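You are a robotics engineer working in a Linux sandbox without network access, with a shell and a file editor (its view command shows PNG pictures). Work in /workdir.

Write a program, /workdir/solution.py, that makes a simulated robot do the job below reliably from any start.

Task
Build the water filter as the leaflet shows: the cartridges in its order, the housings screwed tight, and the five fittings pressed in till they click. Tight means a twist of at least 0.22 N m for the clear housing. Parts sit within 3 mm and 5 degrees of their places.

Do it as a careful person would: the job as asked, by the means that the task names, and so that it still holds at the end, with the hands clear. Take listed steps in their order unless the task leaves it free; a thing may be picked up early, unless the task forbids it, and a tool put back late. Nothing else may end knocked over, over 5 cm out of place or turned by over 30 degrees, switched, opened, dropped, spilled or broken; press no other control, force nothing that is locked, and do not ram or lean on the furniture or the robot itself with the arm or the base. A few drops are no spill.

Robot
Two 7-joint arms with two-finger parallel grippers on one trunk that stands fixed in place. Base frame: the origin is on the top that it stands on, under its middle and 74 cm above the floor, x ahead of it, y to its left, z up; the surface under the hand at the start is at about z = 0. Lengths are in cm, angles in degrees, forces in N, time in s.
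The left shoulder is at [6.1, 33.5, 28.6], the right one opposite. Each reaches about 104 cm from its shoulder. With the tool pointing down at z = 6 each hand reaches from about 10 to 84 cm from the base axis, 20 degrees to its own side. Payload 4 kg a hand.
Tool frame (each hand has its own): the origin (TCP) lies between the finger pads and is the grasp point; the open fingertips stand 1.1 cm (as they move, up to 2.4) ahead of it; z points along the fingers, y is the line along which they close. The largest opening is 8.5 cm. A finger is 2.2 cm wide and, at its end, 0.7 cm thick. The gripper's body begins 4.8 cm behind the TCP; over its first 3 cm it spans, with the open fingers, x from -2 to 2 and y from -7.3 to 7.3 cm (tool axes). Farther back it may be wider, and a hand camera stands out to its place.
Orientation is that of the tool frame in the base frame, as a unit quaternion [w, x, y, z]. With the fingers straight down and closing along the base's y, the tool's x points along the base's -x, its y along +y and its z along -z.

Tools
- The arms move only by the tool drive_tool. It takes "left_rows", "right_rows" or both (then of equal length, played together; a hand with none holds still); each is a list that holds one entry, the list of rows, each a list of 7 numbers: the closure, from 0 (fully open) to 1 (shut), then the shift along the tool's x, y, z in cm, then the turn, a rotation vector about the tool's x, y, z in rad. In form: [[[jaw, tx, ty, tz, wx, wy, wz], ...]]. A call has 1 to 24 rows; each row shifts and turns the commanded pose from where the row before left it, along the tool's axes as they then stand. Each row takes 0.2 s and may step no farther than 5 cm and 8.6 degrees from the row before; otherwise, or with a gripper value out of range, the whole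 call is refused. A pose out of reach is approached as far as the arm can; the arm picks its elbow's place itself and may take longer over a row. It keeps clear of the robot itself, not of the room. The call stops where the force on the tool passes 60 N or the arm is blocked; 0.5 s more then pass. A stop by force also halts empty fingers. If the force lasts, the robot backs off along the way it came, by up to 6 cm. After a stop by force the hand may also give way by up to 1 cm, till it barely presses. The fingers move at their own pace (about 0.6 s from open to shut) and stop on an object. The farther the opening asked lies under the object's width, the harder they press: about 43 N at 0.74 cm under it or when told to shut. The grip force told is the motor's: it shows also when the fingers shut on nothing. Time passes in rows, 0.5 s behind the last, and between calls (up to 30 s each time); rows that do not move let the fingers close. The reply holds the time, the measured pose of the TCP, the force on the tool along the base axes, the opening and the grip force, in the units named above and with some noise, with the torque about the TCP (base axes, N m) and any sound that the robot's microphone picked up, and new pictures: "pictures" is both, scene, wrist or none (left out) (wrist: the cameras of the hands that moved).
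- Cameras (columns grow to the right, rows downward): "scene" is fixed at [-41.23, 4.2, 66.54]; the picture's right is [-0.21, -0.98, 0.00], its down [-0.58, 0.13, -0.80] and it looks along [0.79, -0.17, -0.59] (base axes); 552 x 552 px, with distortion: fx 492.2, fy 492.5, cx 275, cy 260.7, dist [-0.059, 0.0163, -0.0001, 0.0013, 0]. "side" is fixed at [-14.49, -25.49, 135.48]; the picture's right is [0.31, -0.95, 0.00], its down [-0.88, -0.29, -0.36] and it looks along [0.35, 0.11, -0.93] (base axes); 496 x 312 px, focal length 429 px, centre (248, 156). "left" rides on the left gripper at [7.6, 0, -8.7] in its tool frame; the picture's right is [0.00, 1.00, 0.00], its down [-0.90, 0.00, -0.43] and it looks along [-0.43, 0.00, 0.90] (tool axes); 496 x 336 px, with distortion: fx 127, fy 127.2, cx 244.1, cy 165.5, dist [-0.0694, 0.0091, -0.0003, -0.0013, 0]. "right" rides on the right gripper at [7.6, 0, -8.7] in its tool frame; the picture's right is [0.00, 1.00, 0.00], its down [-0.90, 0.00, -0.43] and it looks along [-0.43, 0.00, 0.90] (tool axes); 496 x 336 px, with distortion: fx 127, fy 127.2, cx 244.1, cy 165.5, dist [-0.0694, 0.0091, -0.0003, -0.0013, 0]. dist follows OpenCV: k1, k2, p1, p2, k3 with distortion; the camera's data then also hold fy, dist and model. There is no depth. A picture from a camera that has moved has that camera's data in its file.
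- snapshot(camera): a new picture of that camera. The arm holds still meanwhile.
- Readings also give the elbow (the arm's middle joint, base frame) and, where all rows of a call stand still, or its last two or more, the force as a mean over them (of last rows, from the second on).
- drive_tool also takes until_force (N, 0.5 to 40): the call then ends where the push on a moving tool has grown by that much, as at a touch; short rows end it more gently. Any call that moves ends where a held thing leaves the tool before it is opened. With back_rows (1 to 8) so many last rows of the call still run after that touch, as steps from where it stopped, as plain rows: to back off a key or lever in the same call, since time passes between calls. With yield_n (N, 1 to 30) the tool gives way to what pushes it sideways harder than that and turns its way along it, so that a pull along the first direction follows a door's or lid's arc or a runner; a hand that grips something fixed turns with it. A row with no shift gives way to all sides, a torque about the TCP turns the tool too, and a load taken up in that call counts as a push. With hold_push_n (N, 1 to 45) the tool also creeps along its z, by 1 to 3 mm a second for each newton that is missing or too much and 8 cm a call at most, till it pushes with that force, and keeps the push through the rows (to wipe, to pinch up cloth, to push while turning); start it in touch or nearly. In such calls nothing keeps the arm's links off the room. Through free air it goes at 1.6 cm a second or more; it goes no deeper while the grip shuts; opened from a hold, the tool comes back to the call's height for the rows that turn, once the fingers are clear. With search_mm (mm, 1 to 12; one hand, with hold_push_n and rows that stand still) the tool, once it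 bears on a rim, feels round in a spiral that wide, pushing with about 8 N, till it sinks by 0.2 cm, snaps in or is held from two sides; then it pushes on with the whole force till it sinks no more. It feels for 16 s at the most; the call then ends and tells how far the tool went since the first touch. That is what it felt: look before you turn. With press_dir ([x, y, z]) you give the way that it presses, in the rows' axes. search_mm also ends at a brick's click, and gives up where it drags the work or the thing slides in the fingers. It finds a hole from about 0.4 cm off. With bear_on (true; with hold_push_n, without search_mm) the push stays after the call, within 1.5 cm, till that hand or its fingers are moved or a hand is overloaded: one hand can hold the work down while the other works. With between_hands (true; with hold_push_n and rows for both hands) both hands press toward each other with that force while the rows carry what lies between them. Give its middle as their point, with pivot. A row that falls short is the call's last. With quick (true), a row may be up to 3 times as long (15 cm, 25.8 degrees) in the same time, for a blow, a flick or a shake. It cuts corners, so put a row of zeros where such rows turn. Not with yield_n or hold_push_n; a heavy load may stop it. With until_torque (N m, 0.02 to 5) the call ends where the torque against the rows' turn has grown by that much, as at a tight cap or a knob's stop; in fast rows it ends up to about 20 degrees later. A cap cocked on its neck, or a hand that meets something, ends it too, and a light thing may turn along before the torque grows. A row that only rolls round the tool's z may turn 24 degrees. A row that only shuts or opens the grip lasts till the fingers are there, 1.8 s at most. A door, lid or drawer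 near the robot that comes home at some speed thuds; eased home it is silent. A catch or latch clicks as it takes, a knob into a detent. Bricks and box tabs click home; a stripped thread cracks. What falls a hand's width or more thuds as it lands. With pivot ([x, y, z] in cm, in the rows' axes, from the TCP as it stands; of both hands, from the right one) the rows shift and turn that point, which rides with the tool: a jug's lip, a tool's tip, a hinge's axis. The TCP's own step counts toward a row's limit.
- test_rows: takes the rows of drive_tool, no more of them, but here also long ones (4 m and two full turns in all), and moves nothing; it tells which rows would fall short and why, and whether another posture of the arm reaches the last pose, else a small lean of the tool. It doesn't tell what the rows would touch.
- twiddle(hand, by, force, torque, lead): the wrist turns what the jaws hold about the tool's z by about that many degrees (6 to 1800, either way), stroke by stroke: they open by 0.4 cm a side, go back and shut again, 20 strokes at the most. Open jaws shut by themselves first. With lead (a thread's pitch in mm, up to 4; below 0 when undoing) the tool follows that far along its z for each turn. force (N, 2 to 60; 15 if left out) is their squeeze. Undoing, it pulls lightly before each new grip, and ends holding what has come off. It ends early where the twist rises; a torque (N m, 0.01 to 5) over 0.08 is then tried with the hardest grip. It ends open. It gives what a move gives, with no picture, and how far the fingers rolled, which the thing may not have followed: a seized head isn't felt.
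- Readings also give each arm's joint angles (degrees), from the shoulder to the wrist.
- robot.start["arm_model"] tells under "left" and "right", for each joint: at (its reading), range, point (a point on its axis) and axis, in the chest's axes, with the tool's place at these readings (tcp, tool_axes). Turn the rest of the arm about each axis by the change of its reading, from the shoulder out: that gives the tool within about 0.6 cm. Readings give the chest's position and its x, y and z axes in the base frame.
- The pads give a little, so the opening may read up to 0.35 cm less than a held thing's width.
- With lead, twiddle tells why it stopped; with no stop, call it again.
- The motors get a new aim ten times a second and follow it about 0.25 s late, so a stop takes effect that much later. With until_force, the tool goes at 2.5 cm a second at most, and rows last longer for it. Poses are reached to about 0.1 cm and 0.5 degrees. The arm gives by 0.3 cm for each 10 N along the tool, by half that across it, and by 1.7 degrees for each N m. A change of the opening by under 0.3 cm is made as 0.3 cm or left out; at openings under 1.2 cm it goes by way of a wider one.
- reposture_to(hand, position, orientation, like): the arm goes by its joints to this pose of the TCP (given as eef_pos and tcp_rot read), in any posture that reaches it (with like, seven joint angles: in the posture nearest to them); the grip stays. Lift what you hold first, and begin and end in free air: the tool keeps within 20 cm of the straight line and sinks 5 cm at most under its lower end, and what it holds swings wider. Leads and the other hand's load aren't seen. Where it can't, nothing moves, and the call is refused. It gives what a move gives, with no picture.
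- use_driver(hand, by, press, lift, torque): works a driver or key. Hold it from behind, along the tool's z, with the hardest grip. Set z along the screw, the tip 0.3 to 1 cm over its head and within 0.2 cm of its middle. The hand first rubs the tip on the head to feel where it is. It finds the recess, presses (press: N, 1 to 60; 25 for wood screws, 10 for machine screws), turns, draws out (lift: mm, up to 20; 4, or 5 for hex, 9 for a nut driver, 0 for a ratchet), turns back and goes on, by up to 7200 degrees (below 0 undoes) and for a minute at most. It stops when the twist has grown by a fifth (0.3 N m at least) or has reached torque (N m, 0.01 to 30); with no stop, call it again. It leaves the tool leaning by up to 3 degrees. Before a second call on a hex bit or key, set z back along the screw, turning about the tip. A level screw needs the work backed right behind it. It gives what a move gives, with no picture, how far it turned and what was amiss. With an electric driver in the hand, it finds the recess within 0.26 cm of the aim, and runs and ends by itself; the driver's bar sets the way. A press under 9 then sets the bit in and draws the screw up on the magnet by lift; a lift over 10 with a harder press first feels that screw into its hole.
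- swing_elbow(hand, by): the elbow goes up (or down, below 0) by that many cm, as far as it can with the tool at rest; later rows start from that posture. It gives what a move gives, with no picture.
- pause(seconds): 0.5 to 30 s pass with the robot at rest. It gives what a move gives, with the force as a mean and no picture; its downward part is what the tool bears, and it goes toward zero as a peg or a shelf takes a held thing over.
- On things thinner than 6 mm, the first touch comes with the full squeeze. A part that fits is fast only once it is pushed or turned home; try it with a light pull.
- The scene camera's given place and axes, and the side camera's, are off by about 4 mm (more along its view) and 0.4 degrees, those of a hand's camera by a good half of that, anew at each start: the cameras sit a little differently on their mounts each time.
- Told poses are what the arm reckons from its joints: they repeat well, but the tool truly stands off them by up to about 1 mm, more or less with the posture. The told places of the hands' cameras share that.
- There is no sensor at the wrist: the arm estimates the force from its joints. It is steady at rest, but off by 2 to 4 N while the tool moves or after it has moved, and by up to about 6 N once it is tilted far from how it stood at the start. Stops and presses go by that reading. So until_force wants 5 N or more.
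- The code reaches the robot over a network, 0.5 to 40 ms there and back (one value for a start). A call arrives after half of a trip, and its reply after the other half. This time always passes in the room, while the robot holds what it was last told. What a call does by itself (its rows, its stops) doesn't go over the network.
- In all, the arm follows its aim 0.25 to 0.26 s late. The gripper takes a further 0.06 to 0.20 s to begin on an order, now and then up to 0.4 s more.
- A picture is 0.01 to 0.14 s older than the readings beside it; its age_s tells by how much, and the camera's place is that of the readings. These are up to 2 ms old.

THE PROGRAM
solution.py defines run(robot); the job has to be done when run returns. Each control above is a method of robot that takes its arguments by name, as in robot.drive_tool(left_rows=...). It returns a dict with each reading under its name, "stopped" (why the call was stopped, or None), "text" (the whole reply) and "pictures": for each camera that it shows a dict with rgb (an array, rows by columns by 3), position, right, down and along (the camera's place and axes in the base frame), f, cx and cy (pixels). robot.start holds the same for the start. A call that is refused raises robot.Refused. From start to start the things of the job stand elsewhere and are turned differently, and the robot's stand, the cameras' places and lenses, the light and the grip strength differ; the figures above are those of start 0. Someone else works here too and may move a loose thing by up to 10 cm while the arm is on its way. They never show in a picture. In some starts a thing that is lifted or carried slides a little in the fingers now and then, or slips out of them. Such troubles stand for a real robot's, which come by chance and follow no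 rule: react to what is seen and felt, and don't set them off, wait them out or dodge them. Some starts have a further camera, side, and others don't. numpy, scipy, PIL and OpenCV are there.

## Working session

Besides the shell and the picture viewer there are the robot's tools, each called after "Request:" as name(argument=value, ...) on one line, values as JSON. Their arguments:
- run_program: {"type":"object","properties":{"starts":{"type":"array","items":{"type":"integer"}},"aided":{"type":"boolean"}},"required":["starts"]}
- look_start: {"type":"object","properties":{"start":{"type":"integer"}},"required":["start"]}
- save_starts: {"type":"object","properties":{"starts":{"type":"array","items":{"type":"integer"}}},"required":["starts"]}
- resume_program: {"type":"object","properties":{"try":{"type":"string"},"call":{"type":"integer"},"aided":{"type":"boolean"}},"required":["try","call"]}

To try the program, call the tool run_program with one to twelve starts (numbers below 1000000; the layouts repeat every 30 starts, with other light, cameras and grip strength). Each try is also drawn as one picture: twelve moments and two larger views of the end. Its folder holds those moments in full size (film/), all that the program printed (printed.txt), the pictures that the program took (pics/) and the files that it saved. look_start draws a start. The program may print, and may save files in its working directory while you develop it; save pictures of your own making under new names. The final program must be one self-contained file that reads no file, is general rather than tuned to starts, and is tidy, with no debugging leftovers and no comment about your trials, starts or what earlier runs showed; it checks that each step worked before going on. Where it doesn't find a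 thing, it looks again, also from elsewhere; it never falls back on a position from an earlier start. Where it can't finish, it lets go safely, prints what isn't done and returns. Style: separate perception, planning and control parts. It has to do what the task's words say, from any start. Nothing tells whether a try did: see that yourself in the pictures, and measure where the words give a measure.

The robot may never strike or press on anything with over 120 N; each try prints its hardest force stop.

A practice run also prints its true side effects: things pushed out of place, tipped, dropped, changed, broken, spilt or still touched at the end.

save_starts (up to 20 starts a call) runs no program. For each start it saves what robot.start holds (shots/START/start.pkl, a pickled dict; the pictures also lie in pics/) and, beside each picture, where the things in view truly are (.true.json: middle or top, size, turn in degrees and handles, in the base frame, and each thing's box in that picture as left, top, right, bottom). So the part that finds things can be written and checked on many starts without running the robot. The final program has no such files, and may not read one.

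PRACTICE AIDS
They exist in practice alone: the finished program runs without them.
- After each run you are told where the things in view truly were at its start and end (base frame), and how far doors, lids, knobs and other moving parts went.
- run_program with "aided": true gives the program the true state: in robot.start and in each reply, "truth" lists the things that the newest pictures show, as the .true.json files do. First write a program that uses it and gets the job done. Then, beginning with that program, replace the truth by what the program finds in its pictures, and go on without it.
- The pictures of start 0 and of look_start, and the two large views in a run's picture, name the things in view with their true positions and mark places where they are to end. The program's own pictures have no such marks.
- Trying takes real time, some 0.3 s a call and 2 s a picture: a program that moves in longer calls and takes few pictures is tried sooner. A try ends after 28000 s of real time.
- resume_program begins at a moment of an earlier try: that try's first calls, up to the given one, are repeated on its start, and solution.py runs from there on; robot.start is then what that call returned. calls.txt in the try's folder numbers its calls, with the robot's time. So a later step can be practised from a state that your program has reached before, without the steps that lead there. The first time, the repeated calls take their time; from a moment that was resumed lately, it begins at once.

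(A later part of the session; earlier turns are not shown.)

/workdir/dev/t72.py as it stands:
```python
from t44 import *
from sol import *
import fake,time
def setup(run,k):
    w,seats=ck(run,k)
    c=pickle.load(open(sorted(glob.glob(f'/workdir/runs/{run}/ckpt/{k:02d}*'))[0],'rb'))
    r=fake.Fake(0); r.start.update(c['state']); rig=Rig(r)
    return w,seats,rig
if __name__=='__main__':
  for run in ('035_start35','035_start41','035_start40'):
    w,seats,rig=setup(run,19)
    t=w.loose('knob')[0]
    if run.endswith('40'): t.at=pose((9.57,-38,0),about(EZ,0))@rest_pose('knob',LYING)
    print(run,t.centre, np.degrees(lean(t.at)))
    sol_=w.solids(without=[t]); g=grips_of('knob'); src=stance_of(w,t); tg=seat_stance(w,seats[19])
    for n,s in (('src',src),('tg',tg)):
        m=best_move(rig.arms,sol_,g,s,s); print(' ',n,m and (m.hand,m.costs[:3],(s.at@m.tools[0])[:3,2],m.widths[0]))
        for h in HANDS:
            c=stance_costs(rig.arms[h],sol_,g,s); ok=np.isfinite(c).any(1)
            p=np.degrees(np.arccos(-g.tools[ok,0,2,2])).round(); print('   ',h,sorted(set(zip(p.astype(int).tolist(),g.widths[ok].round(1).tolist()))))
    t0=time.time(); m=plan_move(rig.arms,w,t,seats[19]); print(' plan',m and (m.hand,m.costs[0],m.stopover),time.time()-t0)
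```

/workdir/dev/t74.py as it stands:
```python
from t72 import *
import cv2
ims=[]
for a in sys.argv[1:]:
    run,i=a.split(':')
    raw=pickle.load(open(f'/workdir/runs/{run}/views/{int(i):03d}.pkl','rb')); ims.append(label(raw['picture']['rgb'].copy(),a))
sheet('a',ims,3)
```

Request:
run_program(starts=[60,61,62,63,64,65,66,67,68,69,70,71])

```text
start 60: the program ran to its end; ended at 1782 s after 1108 calls; force stops 0; side effects: none; picture: runs/039_start60/film.png
truly, at the start (base frame, cm): red seal middle [23.8, 14.5, 1.9], turned -37.0 degrees; core tube middle [10.1, 3.0, 5.6], turned -28.0 degrees; white cartridge middle [14.6, 24.6, 3.6], turned 178.0 degrees; grey collar middle [26.6, -25.9, 0.6], turned -165.0 degrees; red seal middle [31.0, 9.1, 1.9], turned -37.0 degrees; core tube middle [12.5, 7.6, 5.6], turned -28.0 degrees; black cartridge middle [3.8, -12.0, 3.6], turned -74.0 degrees; grey collar middle [36.0, -50.5, 0.6], turned 177.0 degrees; red seal middle [38.2, 3.8, 1.9], turned -37.0 degrees; core tube middle [15.0, 12.2, 5.6], turned -28.0 degrees; orange cartridge middle [24.1, 26.3, 3.6], turned 155.0 degrees; grey collar middle [41.9, -46.9, 0.6], turned 145.0 degrees; clear housing middle [55.1, -37.0, 2.9], turned -141.0 degrees; clear housing middle [30.1, -37.5, 2.9], turned -3.0 degrees; clear housing middle [65.2, -41.7, 2.9], turned -169.0 degrees; pressure gauge middle [21.1, -19.4, 1.8], turned -1.0 degrees
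truly, at the end (base frame, cm): red seal middle [39.1, -20.3, 3.0], turned -107.0 degrees; core tube middle [39.1, -20.3, 7.2], turned -111.0 degrees; white cartridge middle [26.6, -7.9, 6.4], turned 168.0 degrees; red seal middle [26.7, -7.9, 3.0], turned -67.0 degrees; core tube middle [26.7, -7.8, 7.2], turned -134.0 degrees; black cartridge middle [32.9, -14.0, 6.4], turned -83.0 degrees; grey collar middle [39.0, -20.3, 10.6], turned 139.0 degrees; red seal middle [32.9, -14.0, 3.0], turned -24.0 degrees; core tube middle [32.9, -14.0, 7.2], turned -86.0 degrees; orange cartridge middle [39.0, -20.3, 6.4], turned 122.0 degrees; grey collar middle [32.9, -14.0, 10.6], turned 157.0 degrees; clear housing middle [26.7, -7.8, 8.8], turned 84.0 degrees; clear housing middle [39.1, -20.3, 8.8], turned 108.0 degrees; clear housing middle [32.9, -14.0, 8.8], turned -176.0 degrees; pressure gauge middle [23.1, -1.5, 4.8], turned -45.0 degrees; blue hose connector middle [19.3, -5.3, 5.4], turned 84.0 degrees
[1108] The filter is built.

start 61: the program ran to its end; ended at 1874 s after 1074 calls; force stops 0; side effects: none; picture: runs/039_start61/film.png
truly, at the start (base frame, cm): red seal middle [24.7, 17.2, 1.9], turned -45.0 degrees; core tube middle [10.2, -2.3, 5.6], turned -39.0 degrees; white cartridge middle [2.8, 14.8, 3.6], turned 43.0 degrees; grey collar middle [28.5, -30.9, 0.6], turned 159.0 degrees; red seal middle [31.1, 10.9, 1.9], turned -45.0 degrees; core tube middle [13.5, 1.7, 5.6], turned -39.0 degrees; black cartridge middle [11.5, 11.6, 3.6], turned -135.0 degrees; grey collar middle [41.7, -43.5, 0.6], turned 17.0 degrees; red seal middle [37.6, 4.5, 1.9], turned -45.0 degrees; core tube middle [16.8, 5.7, 5.6],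 turned -39.0 degrees; orange cartridge middle [18.1, -18.1, 3.6], turned -175.0 degrees; grey collar middle [64.7, -34.7, 0.6], turned -157.0 degrees; clear housing middle [49.3, -36.5, 2.9], turned -114.0 degrees; clear housing middle [68.7, -46.3, 2.9], turned -16.0 degrees; clear housing middle [53.3, -53.9, 2.9], turned -169.0 degrees; pressure gauge middle [57.7, -19.3, 1.8], turned 114.0 degrees
truly, at the end (base frame, cm): red seal middle [26.5, -7.6, 3.0], turned -79.0 degrees; core tube middle [38.8, -20.2, 7.2], turned -11.0 degrees; white cartridge middle [26.5, -7.7, 6.4], turned -3.0 degrees; grey collar middle [38.8, -20.2, 10.6], turned 100.0 degrees; red seal middle [38.9, -20.2, 3.0], turned -113.0 degrees; core tube middle [32.7, -13.9, 7.2], turned 1.0 degrees; black cartridge middle [32.7, -14.0, 6.4], turned -146.0 degrees; grey collar middle [26.5, -7.7, 10.6], turned -5.0 degrees; red seal middle [32.7, -13.9, 3.0], turned -56.0 degrees; core tube middle [26.5, -7.7, 7.2], turned -47.0 degrees; orange cartridge middle [38.8, -20.2, 6.4], turned 126.0 degrees; grey collar middle [32.7, -13.9, 10.6], turned -107.0 degrees; clear housing middle [32.7, -13.9, 8.8], turned 40.0 degrees; clear housing middle [38.8, -20.2, 8.8], turned 122.0 degrees; clear housing middle [26.5, -7.6, 8.8], turned 83.0 degrees; pressure gauge middle [23.0, -1.3, 4.8], turned -46.0 degrees
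[1074] The filter is built.

start 62: the program ran to its end; ended at 1851 s after 1145 calls; force stops 0; side effects: none; picture: runs/039_start62/film.png
truly, at the start (base frame, cm): red seal middle [36.3, 41.8, 1.9], turned -90.0 degrees; core tube middle [17.4, 47.4, 5.6], turned -98.0 degrees; white cartridge middle [9.5, 41.8, 3.6], turned 107.0 degrees; grey collar middle [14.9, -11.0, 0.6], turned 119.0 degrees; red seal middle [36.4, 32.8, 1.9], turned -90.0 degrees; core tube middle [22.5, 46.7, 5.6], turned -98.0 degrees; black cartridge middle [5.9, 19.9, 3.6], turned -108.0 degrees; grey collar middle [45.8, -5.6, 0.6], turned 17.0 degrees; red seal middle [36.5, 23.9, 1.9], turned -90.0 degrees; core tube middle [27.7, 46.0, 5.6], turned -98.0 degrees; orange cartridge middle [42.2, 49.7, 3.6], turned 72.0 degrees; grey collar middle [-0.7, 11.5, 0.6], turned 30.0 degrees; clear housing middle [4.2, -16.5, 2.9], turned -149.0 degrees; clear housing middle [44.3, -19.8, 2.9], turned -71.0 degrees; clear housing middle [17.1, -32.2, 2.9], turned 98.0 degrees; pressure gauge middle [45.2, 11.6, 1.8], turned -123.0 degrees
truly, at the end (base frame, cm): red seal middle [23.6, 8.2, 3.0], turned -133.0 degrees; core tube middle [23.6, 8.2, 7.2], turned 170.0 degrees; white cartridge middle [23.4, 25.9, 6.4], turned 41.0 degrees; grey collar middle [23.6, 17.0, 10.6], turned -151.0 degrees; red seal middle [23.5, 17.0, 3.0], turned -2.0 degrees; core tube middle [23.6, 17.0, 7.2], turned -162.0 degrees; black cartridge middle [23.5, 17.0, 6.4], turned -54.0 degrees; grey collar middle [23.4, 25.8, 10.6], turned 23.0 degrees; red seal middle [23.4, 25.8, 3.0], turned -51.0 degrees; core tube middle [23.4, 25.8, 7.2], turned -108.0 degrees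; orange cartridge middle [23.7, 8.2, 6.4], turned 90.0 degrees; grey collar middle [23.7, 8.2, 10.6], turned -71.0 degrees; clear housing middle [23.6, 8.2, 8.8], turned -147.0 degrees; clear housing middle [23.4, 25.8, 8.8], turned -70.0 degrees; clear housing middle [23.5, 17.0, 8.8], turned -41.0 degrees; pressure gauge middle [25.3, 32.8, 4.8], turned -88.0 degrees
[1145] The filter is built.

start 63: the program ran to its end; ended at 98 s after 50 calls; force stops 0; side effects: none; picture: runs/039_start63/film.png
truly, at the start (base frame, cm): red seal middle [41.0, 28.9, 1.9], turned -87.0 degrees; core tube middle [23.4, 27.3, 5.6], turned -93.0 degrees; white cartridge middle [16.5, 25.6, 3.6], turned -83.0 degrees; grey collar middle [33.4, -50.9, 0.6], turned 11.0 degrees; red seal middle [41.4, 19.9, 1.9], turned -87.0 degrees; core tube middle [28.6, 27.0, 5.6], turned -93.0 degrees; black cartridge middle [36.1, 43.8, 3.6], turned -148.0 degrees; grey collar middle [15.3, -12.8, 0.6], turned -171.0 degrees; red seal middle [41.8, 10.9, 1.9], turned -87.0 degrees; core tube middle [33.8, 26.8, 5.6], turned -93.0 degrees; orange cartridge middle [57.4, 32.9, 3.6], turned 106.0 degrees; grey collar middle [21.3, -37.1, 0.6], turned -139.0 degrees; clear housing middle [3.2, -19.8, 2.9], turned 7.0 degrees; clear housing middle [35.6, -38.2, 2.9], turned -86.0 degrees; clear housing middle [28.4, -26.2, 2.9], turned -179.0 degrees; pressure gauge middle [11.8, 2.3, 1.8], turned -138.0 degrees
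truly, at the end (base frame, cm): red seal middle [41.0, 28.9, 1.9], turned -87.0 degrees; core tube middle [23.4, 27.3, 5.6], turned -93.0 degrees; white cartridge middle [16.5, 25.6, 3.6], turned -83.0 degrees; grey collar middle [33.4, -50.9, 0.6], turned 11.0 degrees; red seal middle [41.4, 19.9, 1.9], turned -87.0 degrees; core tube middle [28.6, 27.0, 5.6], turned -93.0 degrees; black cartridge middle [36.1, 43.8, 3.6], turned -148.0 degrees; grey collar middle [15.3, -12.8, 0.6], turned -171.0 degrees; red seal middle [41.8, 10.9, 1.9], turned -87.0 degrees; core tube middle [33.8, 26.8, 5.6], turned -93.0 degrees; orange cartridge middle [57.4, 32.9, 3.6], turned 106.0 degrees; grey collar middle [21.3, -37.1, 0.6], turned -139.0 degrees; clear housing middle [3.2, -19.8, 2.9], turned 7.0 degrees; clear housing middle [35.6, -38.2, 2.9], turned -86.0 degrees; clear housing middle [28.4, -26.2, 2.9], turned -179.0 degrees; pressure gauge middle [11.8, 2.3, 1.8], turned -138.0 degrees
[50] Stopped: the leaflet can't be read.

start 64: the program ran to its end; ended at 1483 s after 926 calls; force stops 0; side effects: none; picture: runs/039_start64/film.png
truly, at the start (base frame, cm): red seal middle [45.9, 38.8, 1.9], turned -89.0 degrees; core tube middle [16.2, 39.7, 5.6], turned -111.0 degrees; white cartridge middle [37.2, 49.6, 3.6], turned -56.0 degrees; grey collar middle [18.5, -14.8, 0.6], turned -60.0 degrees; red seal middle [46.1, 29.8, 1.9], turned -89.0 degrees; core tube middle [21.0, 37.8, 5.6], turned -111.0 degrees; black cartridge middle [15.7, 23.9, 3.6], turned -37.0 degrees; grey collar middle [10.8, 13.7, 0.6], turned -149.0 degrees; red seal middle [46.3, 20.8, 1.9], turned -89.0 degrees; core tube middle [25.9, 36.0, 5.6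], turned -111.0 degrees; orange cartridge middle [10.5, 48.4, 3.6], turned -165.0 degrees; grey collar middle [16.4, 11.5, 0.6], turned 15.0 degrees; clear housing middle [7.5, -17.5, 2.9], turned -158.0 degrees; clear housing middle [29.9, -32.0, 2.9], turned 151.0 degrees; clear housing middle [28.3, -18.2, 2.9], turned -161.0 degrees; pressure gauge middle [9.8, -2.1, 1.8], turned 59.0 degrees
truly, at the end (base frame, cm): red seal middle [28.3, 12.0, 3.0], turned -141.0 degrees; core tube middle [27.2, 3.2, 7.2], turned -76.0 degrees; white cartridge middle [29.5, 20.7, 6.4], turned -117.0 degrees; grey collar middle [29.5, 20.6, 10.6], turned -85.0 degrees; red seal middle [27.2, 3.2, 3.1], turned -122.0 degrees; core tube middle [28.3, 11.9, 7.2], turned -173.0 degrees; black cartridge middle [28.3, 12.0, 6.4], turned 6.0 degrees; grey collar middle [28.3, 12.0, 10.6], turned -154.0 degrees; red seal middle [29.4, 20.7, 3.0], turned 142.0 degrees; core tube middle [29.5, 20.7, 7.2], turned 174.0 degrees; orange cartridge middle [27.2, 3.2, 6.4], turned 98.0 degrees; grey collar middle [27.1, 3.2, 10.6], turned -23.0 degrees; clear housing middle [11.3, -15.2, 5.5], turned 147.0 degrees; clear housing middle [29.4, 20.6, 8.8], turned -134.0 degrees; clear housing middle [28.3, 11.9, 8.8], turned 45.0 degrees; pressure gauge middle [9.8, -2.1, 1.8], turned 59.0 degrees
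Traceback (most recent call last):
  File "/workdir/dev/devlog.py", line 99, in job
    if robot.start['t']<1: return run(robot)
                                  ~~~^^^^^^^
  File "solution.py", line 3027, in run
    builder.install(seat)
    ~~~~~~~~~~~~~~~^^^^^^
  File "/workdir/dev/devlog.py", line 69, in install_
    inst(self,seat)
    ~~~~^^^^^^^^^^^
  File "solution.py", line 2451, in install
    if seat.covers.thing is None:
       ^^^^^^^^^^^^^^^^^
AttributeError: 'NoneType' object has no attribute 'thing'

start 65: the program ran to its end; ended at 2022 s after 1229 calls; force stops 0; side effects: none; picture: runs/039_start65/film.png
truly, at the start (base frame, cm): red seal middle [43.6, 16.0, 1.9], turned -81.0 degrees; core tube middle [24.4, 20.9, 5.6], turned -89.0 degrees; white cartridge middle [25.1, 27.6, 3.6], turned -118.0 degrees; grey collar middle [16.9, -5.1, 0.6], turned 30.0 degrees; red seal middle [45.1, 7.1, 1.9], turned -81.0 degrees; core tube middle [29.6, 20.9, 5.6], turned -89.0 degrees; black cartridge middle [8.8, -2.5, 3.6], turned 138.0 degrees; grey collar middle [53.7, -44.8, 0.6], turned -69.0 degrees; red seal middle [46.6, -1.8, 1.9], turned -81.0 degrees; core tube middle [34.8, 21.0, 5.6], turned -89.0 degrees; orange cartridge middle [31.9, 36.7, 3.6], turned 2.0 degrees; grey collar middle [37.5, -50.3, 0.6], turned 112.0 degrees; clear housing middle [26.6, -37.5, 2.9], turned -60.0 degrees; clear housing middle [4.8, -18.7, 2.9], turned -135.0 degrees; clear housing middle [10.8, -49.0, 2.9], turned -30.0 degrees; pressure gauge middle [56.2, -32.2, 1.8], turned 105.0 degrees
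truly, at the end (base frame, cm): red seal middle [28.4, 0.9, 3.0], turned 9.0 degrees; core tube middle [28.3, -7.9, 7.2], turned -59.0 degrees; white cartridge middle [28.3, 1.0, 6.4], turned 179.0 degrees; grey collar middle [28.3, -8.0, 10.6], turned -25.0 degrees; red seal middle [48.6, 10.1, 1.1], turned -85.0 degrees; core tube middle [28.2, -16.7, 7.2], turned -49.0 degrees; black cartridge middle [28.3, -7.9, 6.4], turned 144.0 degrees; grey collar middle [28.3, 0.9, 10.6], turned -87.0 degrees; red seal middle [28.3, -8.0, 3.1], turned -95.0 degrees; core tube middle [28.3, 0.9, 7.2], turned -132.0 degrees; orange cartridge middle [28.2, -16.8, 6.4], turned 44.0 degrees; grey collar middle [28.2, -16.7, 10.6], turned 166.0 degrees; clear housing middle [28.3, -7.9, 8.8], turned -122.0 degrees; clear housing middle [28.2, -16.7, 8.8], turned -39.0 degrees; clear housing middle [28.3, 0.9, 8.8], turned 26.0 degrees; pressure gauge middle [30.2, 7.9, 4.8], turned -91.0 degrees

start 66: the program ran to its end; ended at 1751 s after 1048 calls; force stops 0; side effects: none; picture: runs/039_start66/film.png
truly, at the start (base frame, cm): red seal middle [25.5, 14.4, 1.9], turned -51.0 degrees; core tube middle [12.0, -0.3, 5.6], turned -52.0 degrees; white cartridge middle [20.7, 22.4, 3.6], turned 103.0 degrees; grey collar middle [21.7, -26.3, 0.6], turned -166.0 degrees; red seal middle [31.2, 7.4, 1.9], turned -51.0 degrees; core tube middle [16.1, 2.9, 5.6], turned -52.0 degrees; black cartridge middle [15.4, 16.7, 3.6], turned 78.0 degrees; grey collar middle [19.5, -18.7, 0.6], turned -139.0 degrees; red seal middle [36.8, 0.3, 1.9], turned -51.0 degrees; core tube middle [20.1, 6.1, 5.6], turned -52.0 degrees; orange cartridge middle [6.0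, 13.9, 3.6], turned -69.0 degrees; grey collar middle [59.6, -32.5, 0.6], turned -41.0 degrees; clear housing middle [33.6, -39.8, 2.9], turned 17.0 degrees; clear housing middle [71.7, -13.8, 2.9], turned -77.0 degrees; clear housing middle [48.1, -53.4, 2.9], turned -84.0 degrees; pressure gauge middle [49.8, -17.6, 1.3], turned 162.0 degrees
truly, at the end (base frame, cm): red seal middle [39.1, -20.1, 3.1], turned -30.0 degrees; core tube middle [39.1, -20.1, 7.2], turned 21.0 degrees; white cartridge middle [26.6, -7.6, 6.4], turned 58.0 degrees; grey collar middle [39.0, -20.1, 10.6], turned -127.0 degrees; red seal middle [32.8, -13.9, 3.0], turned -2.0 degrees; core tube middle [32.9, -13.9, 7.2], turned -72.0 degrees; black cartridge middle [32.8, -13.9, 6.4], turned 81.0 degrees; grey collar middle [26.5, -7.6, 10.6], turned -146.0 degrees; red seal middle [26.6, -7.8, 3.0], turned 2.0 degrees; core tube middle [26.6, -7.6, 7.2], turned -107.0 degrees; orange cartridge middle [39.0, -20.0, 6.4], turned -138.0 degrees; grey collar middle [32.8, -13.9, 10.6], turned 22.0 degrees; clear housing middle [26.6, -7.7, 8.8], turned 112.0 degrees; clear housing middle [39.1, -20.1, 8.8], turned -123.0 degrees; clear housing middle [32.8, -13.9, 8.8], turned 120.0 degrees; pressure gauge middle [23.0, -1.4, 4.8], turned -43.0 degrees
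[1048] The filter is built.

start 67: the program ran to its end; ended at 2139 s after 1361 calls; force stops 0; side effects: none; picture: runs/039_start67/film.png
truly, at the start (base frame, cm): red seal middle [43.0, 46.5, 1.9], turned -90.0 degrees; core tube middle [14.7, 48.3, 5.6], turned -88.0 degrees; white cartridge middle [12.5, 61.6, 3.6], turned 74.0 degrees; grey collar middle [21.7, -6.8, 0.6], turned 86.0 degrees; red seal middle [43.0, 37.5, 1.9], turned -90.0 degrees; core tube middle [19.9, 48.5, 5.6], turned -88.0 degrees; black cartridge middle [37.3, 64.2, 3.6], turned 166.0 degrees; grey collar middle [15.4, -13.5, 0.6], turned -169.0 degrees; red seal middle [43.0, 28.5, 1.9], turned -90.0 degrees; core tube middle [25.1, 48.7, 5.6], turned -88.0 degrees; orange cartridge middle [30.2, 71.4, 3.6], turned -51.0 degrees; grey collar middle [50.6, -18.3, 0.6], turned -75.0 degrees; clear housing middle [9.1, 12.2, 2.9], turned -50.0 degrees; clear housing middle [28.8, -17.9, 2.9], turned 64.0 degrees; clear housing middle [56.4, -13.0, 2.9], turned -59.0 degrees; pressure gauge middle [39.3, 20.7, 1.3], turned 149.0 degrees
truly, at the end (base frame, cm): red seal middle [28.2, 21.6, 3.0], turned 118.0 degrees; core tube middle [28.4, 12.9, 7.2], turned -151.0 degrees; white cartridge middle [28.0, 30.4, 6.4], turned -38.0 degrees; grey collar middle [28.3, 12.9, 10.6], turned 92.0 degrees; red seal middle [28.3, 12.9, 3.0], turned -48.0 degrees; core tube middle [28.3, 21.6, 7.2], turned -145.0 degrees; black cartridge middle [28.3, 21.6, 6.4], turned -153.0 degrees; grey collar middle [28.1, 30.4, 10.6], turned 116.0 degrees; red seal middle [28.1, 30.4, 3.1], turned 46.0 degrees; core tube middle [28.1, 30.4, 7.2], turned -116.0 degrees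; orange cartridge middle [28.3, 12.9, 6.4], turned -140.0 degrees; grey collar middle [28.3, 21.6, 10.6], turned -128.0 degrees; clear housing middle [28.4, 12.8, 8.8], turned 8.0 degrees; clear housing middle [28.1, 30.4, 8.8], turned 116.0 degrees; clear housing middle [28.2, 21.6, 8.8], turned 19.0 degrees; pressure gauge middle [29.9, 37.4, 4.8], turned -89.0 degrees
[1361] The filter is built.

start 68: the program ran to its end; ended at 1773 s after 1078 calls; force stops 0; side effects: none; picture: runs/039_start68/film.png
truly, at the start (base frame, cm): red seal middle [44.1, 8.1, 1.9], turned -86.0 degrees; core tube middle [20.8, 12.2, 5.6], turned -97.0 degrees; white cartridge middle [33.0, 20.1, 3.6], turned -167.0 degrees; grey collar middle [26.0, -56.5, 0.6], turned 167.0 degrees; red seal middle [44.7, -0.9, 1.9], turned -86.0 degrees; core tube middle [25.9, 11.6, 5.6], turned -97.0 degrees; black cartridge middle [7.4, -16.8, 3.6], turned 153.0 degrees; grey collar middle [28.4, -50.2, 0.6], turned -55.0 degrees; red seal middle [45.3, -9.9, 1.9], turned -86.0 degrees; core tube middle [31.1, 10.9, 5.6], turned -97.0 degrees; orange cartridge middle [12.4, -2.0, 3.6], turned 135.0 degrees; grey collar middle [14.2, -15.8, 0.6], turned 87.0 degrees; clear housing middle [21.4, -49.4, 5.5], turned -87.0 degrees; clear housing middle [55.1, -48.0, 2.9], turned 88.0 degrees; clear housing middle [46.2, -60.3, 2.9], turned -179.0 degrees; pressure gauge middle [14.7, -42.0, 1.8], turned -131.0 degrees
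truly, at the end (base frame, cm): red seal middle [28.5, -9.4, 3.0], turned -101.0 degrees; core tube middle [28.6, -9.4, 7.2], turned -98.0 degrees; white cartridge middle [28.6, -9.4, 6.4], turned -129.0 degrees; grey collar middle [28.1, -18.2, 10.6], turned -177.0 degrees; red seal middle [27.8, -27.0, 3.1], turned -96.0 degrees; core tube middle [27.8, -27.0, 7.2], turned 118.0 degrees; black cartridge middle [28.2, -18.3, 6.4], turned 157.0 degrees; grey collar middle [27.8, -26.9, 10.6], turned 8.0 degrees; red seal middle [28.2, -18.2, 3.0], turned -68.0 degrees; core tube middle [28.2, -18.2, 7.2], turned -118.0 degrees; orange cartridge middle [27.8, -27.0, 6.4], turned -134.0 degrees; grey collar middle [28.6, -9.4, 10.6], turned 77.0 degrees; clear housing middle [28.6, -9.4, 8.8], turned 177.0 degrees; clear housing middle [27.7, -27.0, 8.8], turned 9.0 degrees; clear housing middle [28.2, -18.2, 8.8], turned -24.0 degrees; pressure gauge middle [30.8, -2.5, 4.8], turned -92.0 degrees
[1078] The filter is built.

start 69: the program ran to its end; ended at 1752 s after 1157 calls; force stops 0; side effects: none; picture: runs/039_start69/film.png
truly, at the start (base frame, cm): red seal middle [47.4, 49.2, 1.9], turned -97.0 degrees; core tube middle [21.8, 48.4, 5.6], turned -95.0 degrees; white cartridge middle [43.2, 70.2, 3.6], turned 176.0 degrees; grey collar middle [20.2, -16.3, 0.6], turned -98.0 degrees; red seal middle [46.3, 40.3, 1.9], turned -97.0 degrees; core tube middle [27.0, 48.0, 5.6], turned -95.0 degrees; black cartridge middle [23.3, 57.5, 3.6], turned 160.0 degrees; grey collar middle [52.3, -9.6, 0.6], turned -121.0 degrees; red seal middle [45.3, 31.3, 1.9], turned -97.0 degrees; core tube middle [32.2, 47.5, 5.6], turned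 -95.0 degrees; orange cartridge middle [11.7, 59.1, 3.6], turned 78.0 degrees; grey collar middle [35.4, -0.7, 0.6], turned -122.0 degrees; clear housing middle [28.4, -26.6, 2.9], turned 34.0 degrees; clear housing middle [12.7, -4.0, 2.9], turned -99.0 degrees; clear housing middle [9.4, 12.2, 2.9], turned 125.0 degrees; pressure gauge middle [26.9, -5.6, 1.8], turned 59.0 degrees
truly, at the end (base frame, cm): red seal middle [28.6, 13.3, 3.0], turned -96.0 degrees; white cartridge middle [29.3, 30.9, 6.4], turned 167.0 degrees; grey collar middle [29.0, 22.1, 10.6], turned -118.0 degrees; red seal middle [29.0, 22.1, 3.0], turned -70.0 degrees; core tube middle [29.0, 22.2, 7.2], turned -151.0 degrees; black cartridge middle [29.0, 22.1, 6.4], turned 92.0 degrees; grey collar middle [29.3, 30.9, 10.6], turned -141.0 degrees; red seal middle [29.4, 30.9, 3.0], turned -12.0 degrees; core tube middle [29.3, 30.9, 7.2], turned -94.0 degrees; orange cartridge middle [28.7, 13.3, 6.4], turned -3.0 degrees; grey collar middle [28.6, 13.4, 10.6], turned -119.0 degrees; clear housing middle [29.4, 30.9, 8.8], turned -60.0 degrees; clear housing middle [29.0, 22.1, 8.8], turned 179.0 degrees; clear housing middle [28.6, 13.3, 8.8], turned -22.0 degrees; pressure gauge middle [31.6, 37.8, 4.8], turned -92.0 degrees; blue hose connector middle [26.2, 38.1, 5.4], turned 94.0 degrees
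[1157] The filter is built.

start 70: the program ran to its end; ended at 1743 s after 1033 calls; force stops 0; side effects: none; picture: runs/039_start70/film.png
truly, at the start (base frame, cm): red seal middle [37.9, 23.9, 1.9], turned -84.0 degrees; core tube middle [17.0, 25.7, 5.6], turned -94.0 degrees; white cartridge middle [41.1, 45.6, 3.6], turned 28.0 degrees; grey collar middle [10.6, -8.2, 0.6], turned -12.0 degrees; red seal middle [38.8, 15.0, 1.9], turned -84.0 degrees; core tube middle [22.2, 25.4, 5.6], turned -94.0 degrees; black cartridge middle [26.7, 32.6, 3.6], turned 99.0 degrees; grey collar middle [17.9, -29.7, 0.6], turned -77.0 degrees; red seal middle [39.7, 6.0, 1.9], turned -84.0 degrees; core tube middle [27.4, 25.0, 5.6], turned -94.0 degrees; orange cartridge middle [38.4, 31.8, 3.6], turned -15.0 degrees; grey collar middle [15.9, 1.0, 0.6], turned 115.0 degrees; clear housing middle [42.9, -40.9, 2.9], turned -121.0 degrees; clear housing middle [9.9, -17.6, 2.9], turned -153.0 degrees; clear housing middle [9.3, -45.7, 2.9], turned 122.0 degrees; pressure gauge middle [15.8, 9.0, 1.8], turned -102.0 degrees
truly, at the end (base frame, cm): red seal middle [27.9, -6.6, 3.0], turned -118.0 degrees; core tube middle [27.8, -6.6, 7.2], turned -32.0 degrees; white cartridge middle [28.7, 11.0, 6.4], turned -29.0 degrees; grey collar middle [28.2, 2.2, 10.6], turned 4.0 degrees; red seal middle [28.8, 11.0, 3.0], turned -44.0 degrees; core tube middle [28.3, 2.2, 7.2], turned -138.0 degrees; black cartridge middle [28.2, 2.2, 6.4], turned 91.0 degrees; grey collar middle [27.8, -6.6, 10.6], turned -109.0 degrees; red seal middle [28.3, 2.1, 3.0], turned -176.0 degrees; core tube middle [28.7, 10.9, 7.2], turned -176.0 degrees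; orange cartridge middle [27.8, -6.6, 6.4], turned -60.0 degrees; grey collar middle [28.7, 11.0, 10.6], turned 120.0 degrees; clear housing middle [28.7, 10.9, 8.8], turned -76.0 degrees; clear housing middle [28.3, 2.2, 8.8], turned -65.0 degrees; clear housing middle [27.8, -6.6, 8.8], turned 30.0 degrees; pressure gauge middle [31.0, 17.8, 4.8], turned -93.0 degrees
[1033] The filter is built.

start 71: the program ran to its end; ended at 1974 s after 1168 calls; force stops 0; side effects: none; picture: runs/039_start71/film.png
truly, at the start (base frame, cm): red seal middle [40.2, 38.1, 1.9], turned -92.0 degrees; core tube middle [17.7, 36.3, 5.6], turned -86.0 degrees; white cartridge middle [35.4, 47.0, 3.6], turned -163.0 degrees; grey collar middle [36.0, -9.5, 0.6], turned -94.0 degrees; red seal middle [39.9, 29.1, 1.9], turned -92.0 degrees; core tube middle [22.9, 36.7, 5.6], turned -86.0 degrees; black cartridge middle [14.2, 46.4, 3.6], turned -147.0 degrees; grey collar middle [6.8, -8.2, 0.6], turned 44.0 degrees; red seal middle [39.5, 20.1, 1.9], turned -92.0 degrees; core tube middle [28.1, 37.0, 5.6], turned -86.0 degrees; orange cartridge middle [9.8, 15.0, 3.6], turned 108.0 degrees; grey collar middle [53.4, -25.7, 0.6], turned 31.0 degrees; clear housing middle [23.5, -19.5, 5.5], turned -90.0 degrees; clear housing middle [11.7, -21.0, 2.9], turned -103.0 degrees; clear housing middle [20.9, -32.7, 2.9], turned -11.0 degrees; pressure gauge middle [38.4, 11.9, 1.8], turned -20.0 degrees
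truly, at the end (base frame, cm): red seal middle [28.9, 12.6, 3.0], turned -58.0 degrees; core tube middle [28.9, 3.8, 7.2], turned -33.0 degrees; white cartridge middle [28.9, 21.4, 6.4], turned 131.0 degrees; grey collar middle [28.9, 12.6, 10.6], turned -26.0 degrees; red seal middle [28.8, 3.7, 3.0], turned 177.0 degrees; core tube middle [28.9, 12.6, 7.2], turned -68.0 degrees; black cartridge middle [28.9, 12.6, 6.4], turned -178.0 degrees; grey collar middle [28.9, 3.8, 10.6], turned 51.0 degrees; red seal middle [28.9, 21.4, 3.0], turned -99.0 degrees; core tube middle [28.9, 21.4, 7.2], turned -166.0 degrees; orange cartridge middle [28.9, 3.8, 6.4], turned 55.0 degrees; grey collar middle [28.9, 21.5, 10.6], turned 109.0 degrees; clear housing middle [28.8, 21.4, 8.8], turned 96.0 degrees; clear housing middle [28.9, 3.8, 8.8], turned 169.0 degrees; clear housing middle [28.9, 12.6, 8.8], turned -150.0 degrees; pressure gauge middle [30.7, 28.4, 4.8], turned -91.0 degrees
[1168] The filter is built.
```

```bash
cd /workdir/dev; for s in 60 61 62 63 64 65 66 67 68 69 70 71; do r=039_start$s; echo "== $s $(grep FINAL ../runs/$r/log.txt | grep -v LOOK | tr '\n' ' ') thuds $(grep -c thud ../runs/$r/log.txt) snaps $(grep -c 'heard.*snap' ../runs/$r/log.txt)"; awk '/^ *#[0-9]/{n=$1} /PRINT/{print n, substr($0,7,110)}' ../runs/$r/log.txt | uniq -f1 -c | grep -v "filter is built"; done
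```

```text
== 60 FINAL knob 0.3 FINAL gauge -0.1 FINAL tap -0.3 score 0.25  thuds 0 snaps 5
      1 #518 the collar of socket 2: it doesn't find the way onto its seat
      1 #567 the collar of socket 3: the grip missed
      1 #577 the collar of socket 3: the part is no longer where it was
== 61 FINAL knob 2.0 FINAL gauge -0.4 FINAL tap 4.1 score 0.29  thuds 0 snaps 5
      1 #343 the black cartridge of socket 2: the fingers met something
      1 #355 the black cartridge of socket 2: the part is no longer where it was
      1 #772 the plug: there is no place to put it down
      1 #912 the tap: the grip missed
      2 #920 the tap: the fingers met something
== 62 FINAL knob -0.4 FINAL gauge 1.5 FINAL tap 0.9 score 0.36  thuds 0 snaps 5
== 63  thuds 0 snaps 0
      1 #50 Stopped: the leaflet can't be read.
      1 #50 Not done: the whole filter.
== 64  thuds 1 snaps 0
      1 #410 the collar of socket 1: the part is no longer where it was
      1 #460 the collar of socket 2: the right arm was stopped on its way: stopped in row 4 (right hand): the held thing le
      1 #702 the housing of socket 3: the collar isn't on its seat
      1 #745 the collar of socket 3: the collar isn't on its seat
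      2 #756 the collar of socket 3: the part is no longer where it was
      1 #804 the collar of socket 3: the grip missed
      8 #838 the collar of socket 3: the part is no longer where it was
      1 #926 GAVE UP the collar of socket 3
== 65 FINAL knob 0.5 FINAL gauge -2.7 FINAL tap -6.6 score 0.27  thuds 0 snaps 5
      1 #57 the seal of socket 1: the left arm was stopped on its way: stopped in row 4 (left hand): the held thing left t
      3 #74 the seal of socket 1: the grip missed
      8 #233 the seal of socket 3: the grip missed
      1 #366 GAVE UP the seal of socket 3
      1 #690 the housing of socket 1: the part slipped as it was lifted
      1 #1168 the knob: the fingers met something
      1 #1229 Not done: the seal of socket 3.
== 66 FINAL knob 2.7 FINAL gauge 1.2 FINAL tap 1.2 score 0.26  thuds 0 snaps 5
== 67 FINAL knob -0.2 FINAL gauge -0.5 FINAL tap -3.1 score 0.25  thuds 1 snaps 5
      1 #546 the collar of socket 2: it doesn't find the way onto its seat
      1 #787 the housing of socket 3: the part slipped as it was lifted
      1 #896 the plug: the part slipped out
      2 #1025 the gauge: the part is no longer where it was
      1 #1143 the connector: the connector isn't on its seat
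      2 #1154 the connector: the part is no longer where it was
== 68 FINAL knob -2.9 FINAL gauge 0.2 FINAL tap 4.2 score 0.32  thuds 0 snaps 5
      1 #927 the knob: the fingers met something
== 69 FINAL knob 0.1 FINAL gauge 0.4 FINAL tap -1.1 score 0.23  thuds 0 snaps 5
      1 #850 the plug: the right hand finds no way
== 70 FINAL knob 0.2 FINAL gauge -0.3 FINAL tap -2.1 score 0.31  thuds 0 snaps 5
      1 #616 the housing of socket 3: no grip is free
      1 #758 the plug: the part is no longer where it was
== 71 FINAL knob -1.2 FINAL gauge -1.1 FINAL tap 2.1 score 0.28  thuds 0 snaps 5
```

```bash
cd /workdir/dev; ./lg 039_start63 0 60 m | grep -v "^#[0-9]* [lr] n" | cut -c1-150; grep -n "def find_leaflet" -B2 -A75 src/d_perception.py; grep -n "LEAFLET\|CARTRIDGE_DRAW" src/b_models.py
```

```text
#0 view 0 scene
#0 view 1 right
#0 view 2 left
#0 view 3 side
manifold score 0.97
remedy raise_elbow left
#2 swing l n0 {'by': 2.1257405562612917} t6 p[47.06,27.06,35.41] F[0.6,-1.1,0.3] w8.5
#4 view 4 left
#6 view 5 left
#8 view 6 left
#10 view 7 left
#13 view 8 right
#15 view 9 right
#17 view 10 right
remedy raise_elbow right
#18 swing r n0 {'by': 2.5464667182124003} t32 p[31.5,6.21,17.28] F[-0.2,-1.8,-1.5] w8.5
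#22 view 11 right
manifold support 0.67 moved [-0.02 0.08] 0.12
#24 view 12 right
#27 view 13 right
#29 view 14 right
#31 view 15 right
#33 view 16 right
#35 view 17 left
#37 view 18 left
#39 view 19 left
#42 view 20 right
#45 view 21 right
#47 view 22 right
#50 view 23 right
PRINT Stopped: the leaflet can't be read.
PRINT Not done: the whole filter.
521-
522-
523:def find_leaflet(views, usual):
524-    """The leaflet's frame, by the step in brightness at its lower edge and its sides."""
525-    half = LEAFLET_WIDTH / 2
526-    lower = np.c_[np.linspace(-half + 1, half - 1, 16), np.zeros((16, 2))]
527-    side = np.c_[np.full(8, half), np.zeros(8), np.linspace(1, 15, 8)]
528-    edge = np.concatenate([lower, side, side * [-1, 1, 1]])
529-    inward = np.repeat([EZ, -EX, EX], [16, 8, 8], 0)
530-    views = best_views(views, usual[:3, 3], 8)
531-    at = usual
532-    for reach, step, turn in ((7, 1.0, 2.5), (1.2, 0.3, 0.6)):
533-        x, y, yaw = grid(*[np.arange(-reach, reach + 0.01, step)] * 2, np.arange(-4, 5) * turn * DEG)
534-        poses = at @ pose(np.c_[x, y, 0 * x], about(EZ, yaw))
535-        score = 0
536-        for view in views:
537-            inner, outer = (apply(poses @ LEAFLET_LEAN, edge + way * 0.6 * step * inward) for way in (1, -1))
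538-            light, pixels = view.feature("light"), view.project(outer)
539-            rise = sample(light, view.project(inner)) - sample(light, pixels)
540-            score = score + (np.clip(rise, -0.2, 0.2) * view.sees(outer, pixels)).mean(1)
541-        at = poses[score.argmax()]
542-    return at
543-
544-
545-INKS = {"white": (0.8, 0.78, 0.72), "black": (0.3, 0.3, 0.3), "orange": (0.7, 0.5, 0.33)}
546-CARTRIDGE_DRAWINGS = np.array([[11.2, 0, 24.6], [13.4, 0, 24.2], [15.6, 0, 23.8]])
547-
548-
549-def read_cartridges(view, leaflet):
550-    """The cartridges in the leaflet's third step from left to right, and how clearly that order beats the next."""
551-    def colours(points):
552-        points = apply(leaflet @ LEAFLET_LEAN, points.reshape(-1, 3)).reshape(points.shape)
553-        return sample(view.colour, view.project(points)), view.sees(points)
554-
555-    def box(xs, zs):
556-        return np.stack(grid(xs, [0.0], zs), -1)
557-
558-    paper, seen = colours(CARTRIDGE_DRAWINGS[1] + box(np.linspace(-5, 5, 21), np.linspace(-3, 1.5, 10)))
559-    shifts = box(np.linspace(-0.9, 0.9, 13), np.linspace(-0.7, 0.7, 9))
560-    inks, clear = colours(shifts[:, None, None] + CARTRIDGE_DRAWINGS[:, None] + box((-0.25, 0, 0.25), (-0.4, 0, 0.4)))
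561-    if not clear[len(shifts) // 2].all():
562-        return None, 0.0
563-    inks = inks.mean(2) / np.percentile(paper[seen], 70, axis=0)
564-    misfit = {order: norm(inks - [INKS[name] for name in order]).sum(1).min() for order in permutations(CARTRIDGES)}
565-    best, second = sorted(misfit, key=misfit.get)[:2]
566-    return best, float(1 - misfit[best] / misfit[second])
257:LEAFLET_WIDTH, LEAFLET_HEIGHT = 42.0, 29.7
258:LEAFLET_USUAL, LEAFLET_LEAN = pose((-2.5, 25.5, 0)), pose(rotation=about(EX, -30 * DEG))
```

```bash
cd /workdir/dev; ls ../runs/039_start63/views | tail -3; n=$(ls ../runs/039_start63/views | wc -l); python3 t74.py 039_start63:$((n-4)) 039_start63:$((n-3)) 039_start63:$((n-2)) 039_start63:$((n-1)) 039_start63:0 039_start63:$((n-5)) >/dev/null
```

```text
021.pkl
022.pkl
023.pkl
```

View /workdir/v/a.png

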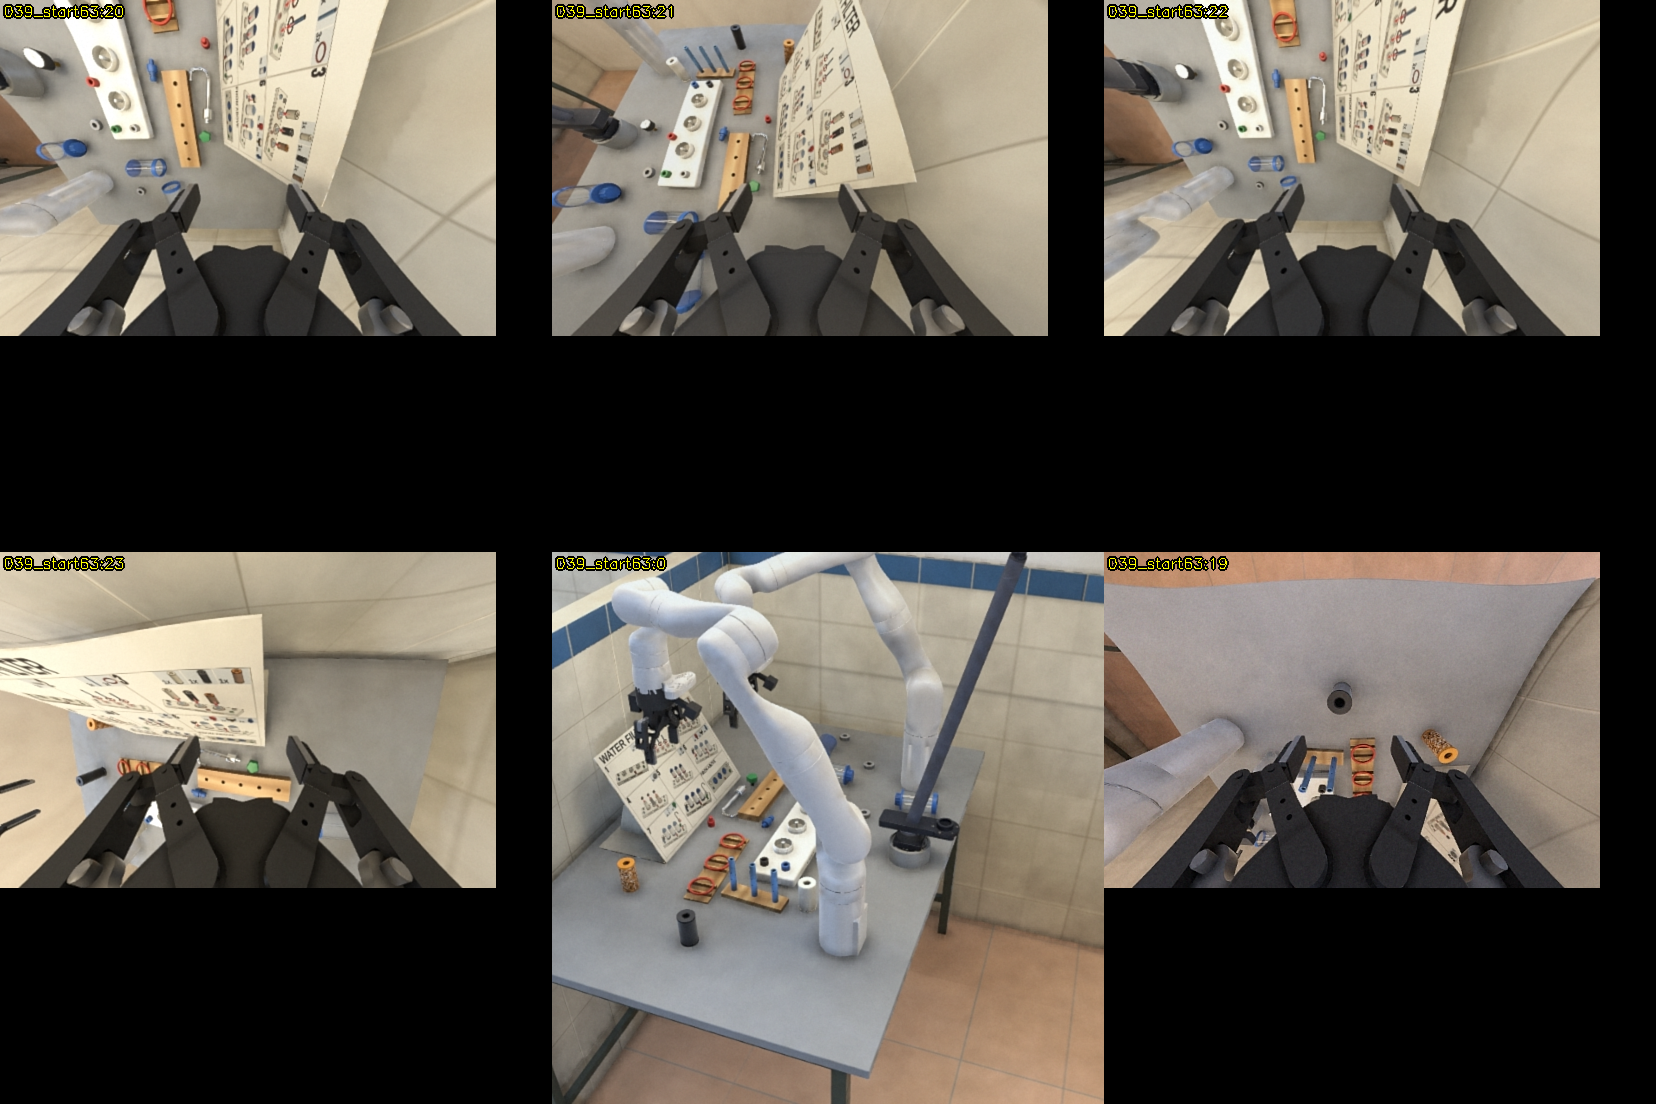

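```bash
cd /workdir/dev; cat t72.py | head -70; grep -n "def look" -A42 src/h_pilot.py; grep -n "def viewpoints\|def camera_poses\|def looks" -A32 src/*.py | head -80
```

```text
from t44 import *
from sol import *
import fake,time
def setup(run,k):
    w,seats=ck(run,k)
    c=pickle.load(open(sorted(glob.glob(f'/workdir/runs/{run}/ckpt/{k:02d}*'))[0],'rb'))
    r=fake.Fake(0); r.start.update(c['state']); rig=Rig(r)
    return w,seats,rig
if __name__=='__main__':
  for run in ('035_start35','035_start41','035_start40'):
    w,seats,rig=setup(run,19)
    t=w.loose('knob')[0]
    if run.endswith('40'): t.at=pose((9.57,-38,0),about(EZ,0))@rest_pose('knob',LYING)
    print(run,t.centre, np.degrees(lean(t.at)))
    sol_=w.solids(without=[t]); g=grips_of('knob'); src=stance_of(w,t); tg=seat_stance(w,seats[19])
    for n,s in (('src',src),('tg',tg)):
        m=best_move(rig.arms,sol_,g,s,s); print(' ',n,m and (m.hand,m.costs[:3],(s.at@m.tools[0])[:3,2],m.widths[0]))
        for h in HANDS:
            c=stance_costs(rig.arms[h],sol_,g,s); ok=np.isfinite(c).any(1)
            p=np.degrees(np.arccos(-g.tools[ok,0,2,2])).round(); print('   ',h,sorted(set(zip(p.astype(int).tolist(),g.widths[ok].round(1).tolist()))))
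    t0=time.time(); m=plan_move(rig.arms,w,t,seats[19]); print(' plan',m and (m.hand,m.costs[0],m.stopover),time.time()-t0)
169:    def look(self, target, distance, hands=HANDS, earlier=(), yaw=None, opening=None):
170-        """Brings a hand's camera to a point and takes a picture."""
171-        tools, costs = looking_poses(self.solids(), target, distance, earlier, yaw)
172-        offers = []
173-        for hand in hands:
174-            order, each = pick_goals(self.rig.arms[hand], self.solids(hand), self.rig.tool(hand),
175-                                     self.moving_body(hand, opening), tools, costs)
176-            if len(order):
177-                trip = 0.03 * norm(self.rig.tool(hand)[:3, 3] - target)
178-                offers.append((each.min() + trip, hand, tools[order], each))
179-        if not offers:
180-            raise NoWay("no camera can be brought there")
181-        _, hand, goals, each = min(offers, key=lambda offer: offer[0])
182-        self.go(hand, goals, each, opening=opening)
183-        return self.view(hand)
184-
185-    def view(self, hand):
186-        thing = self.held[hand]
187-        load = None if thing is None else moved(self.held_pose(hand), BULKS[thing.kind].balls())
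188-        return self.rig.view(hand, load=load)
189-
190-    def held_pose(self, hand):
191-        return self.rig.tool(hand) @ self.in_hand[hand]
```

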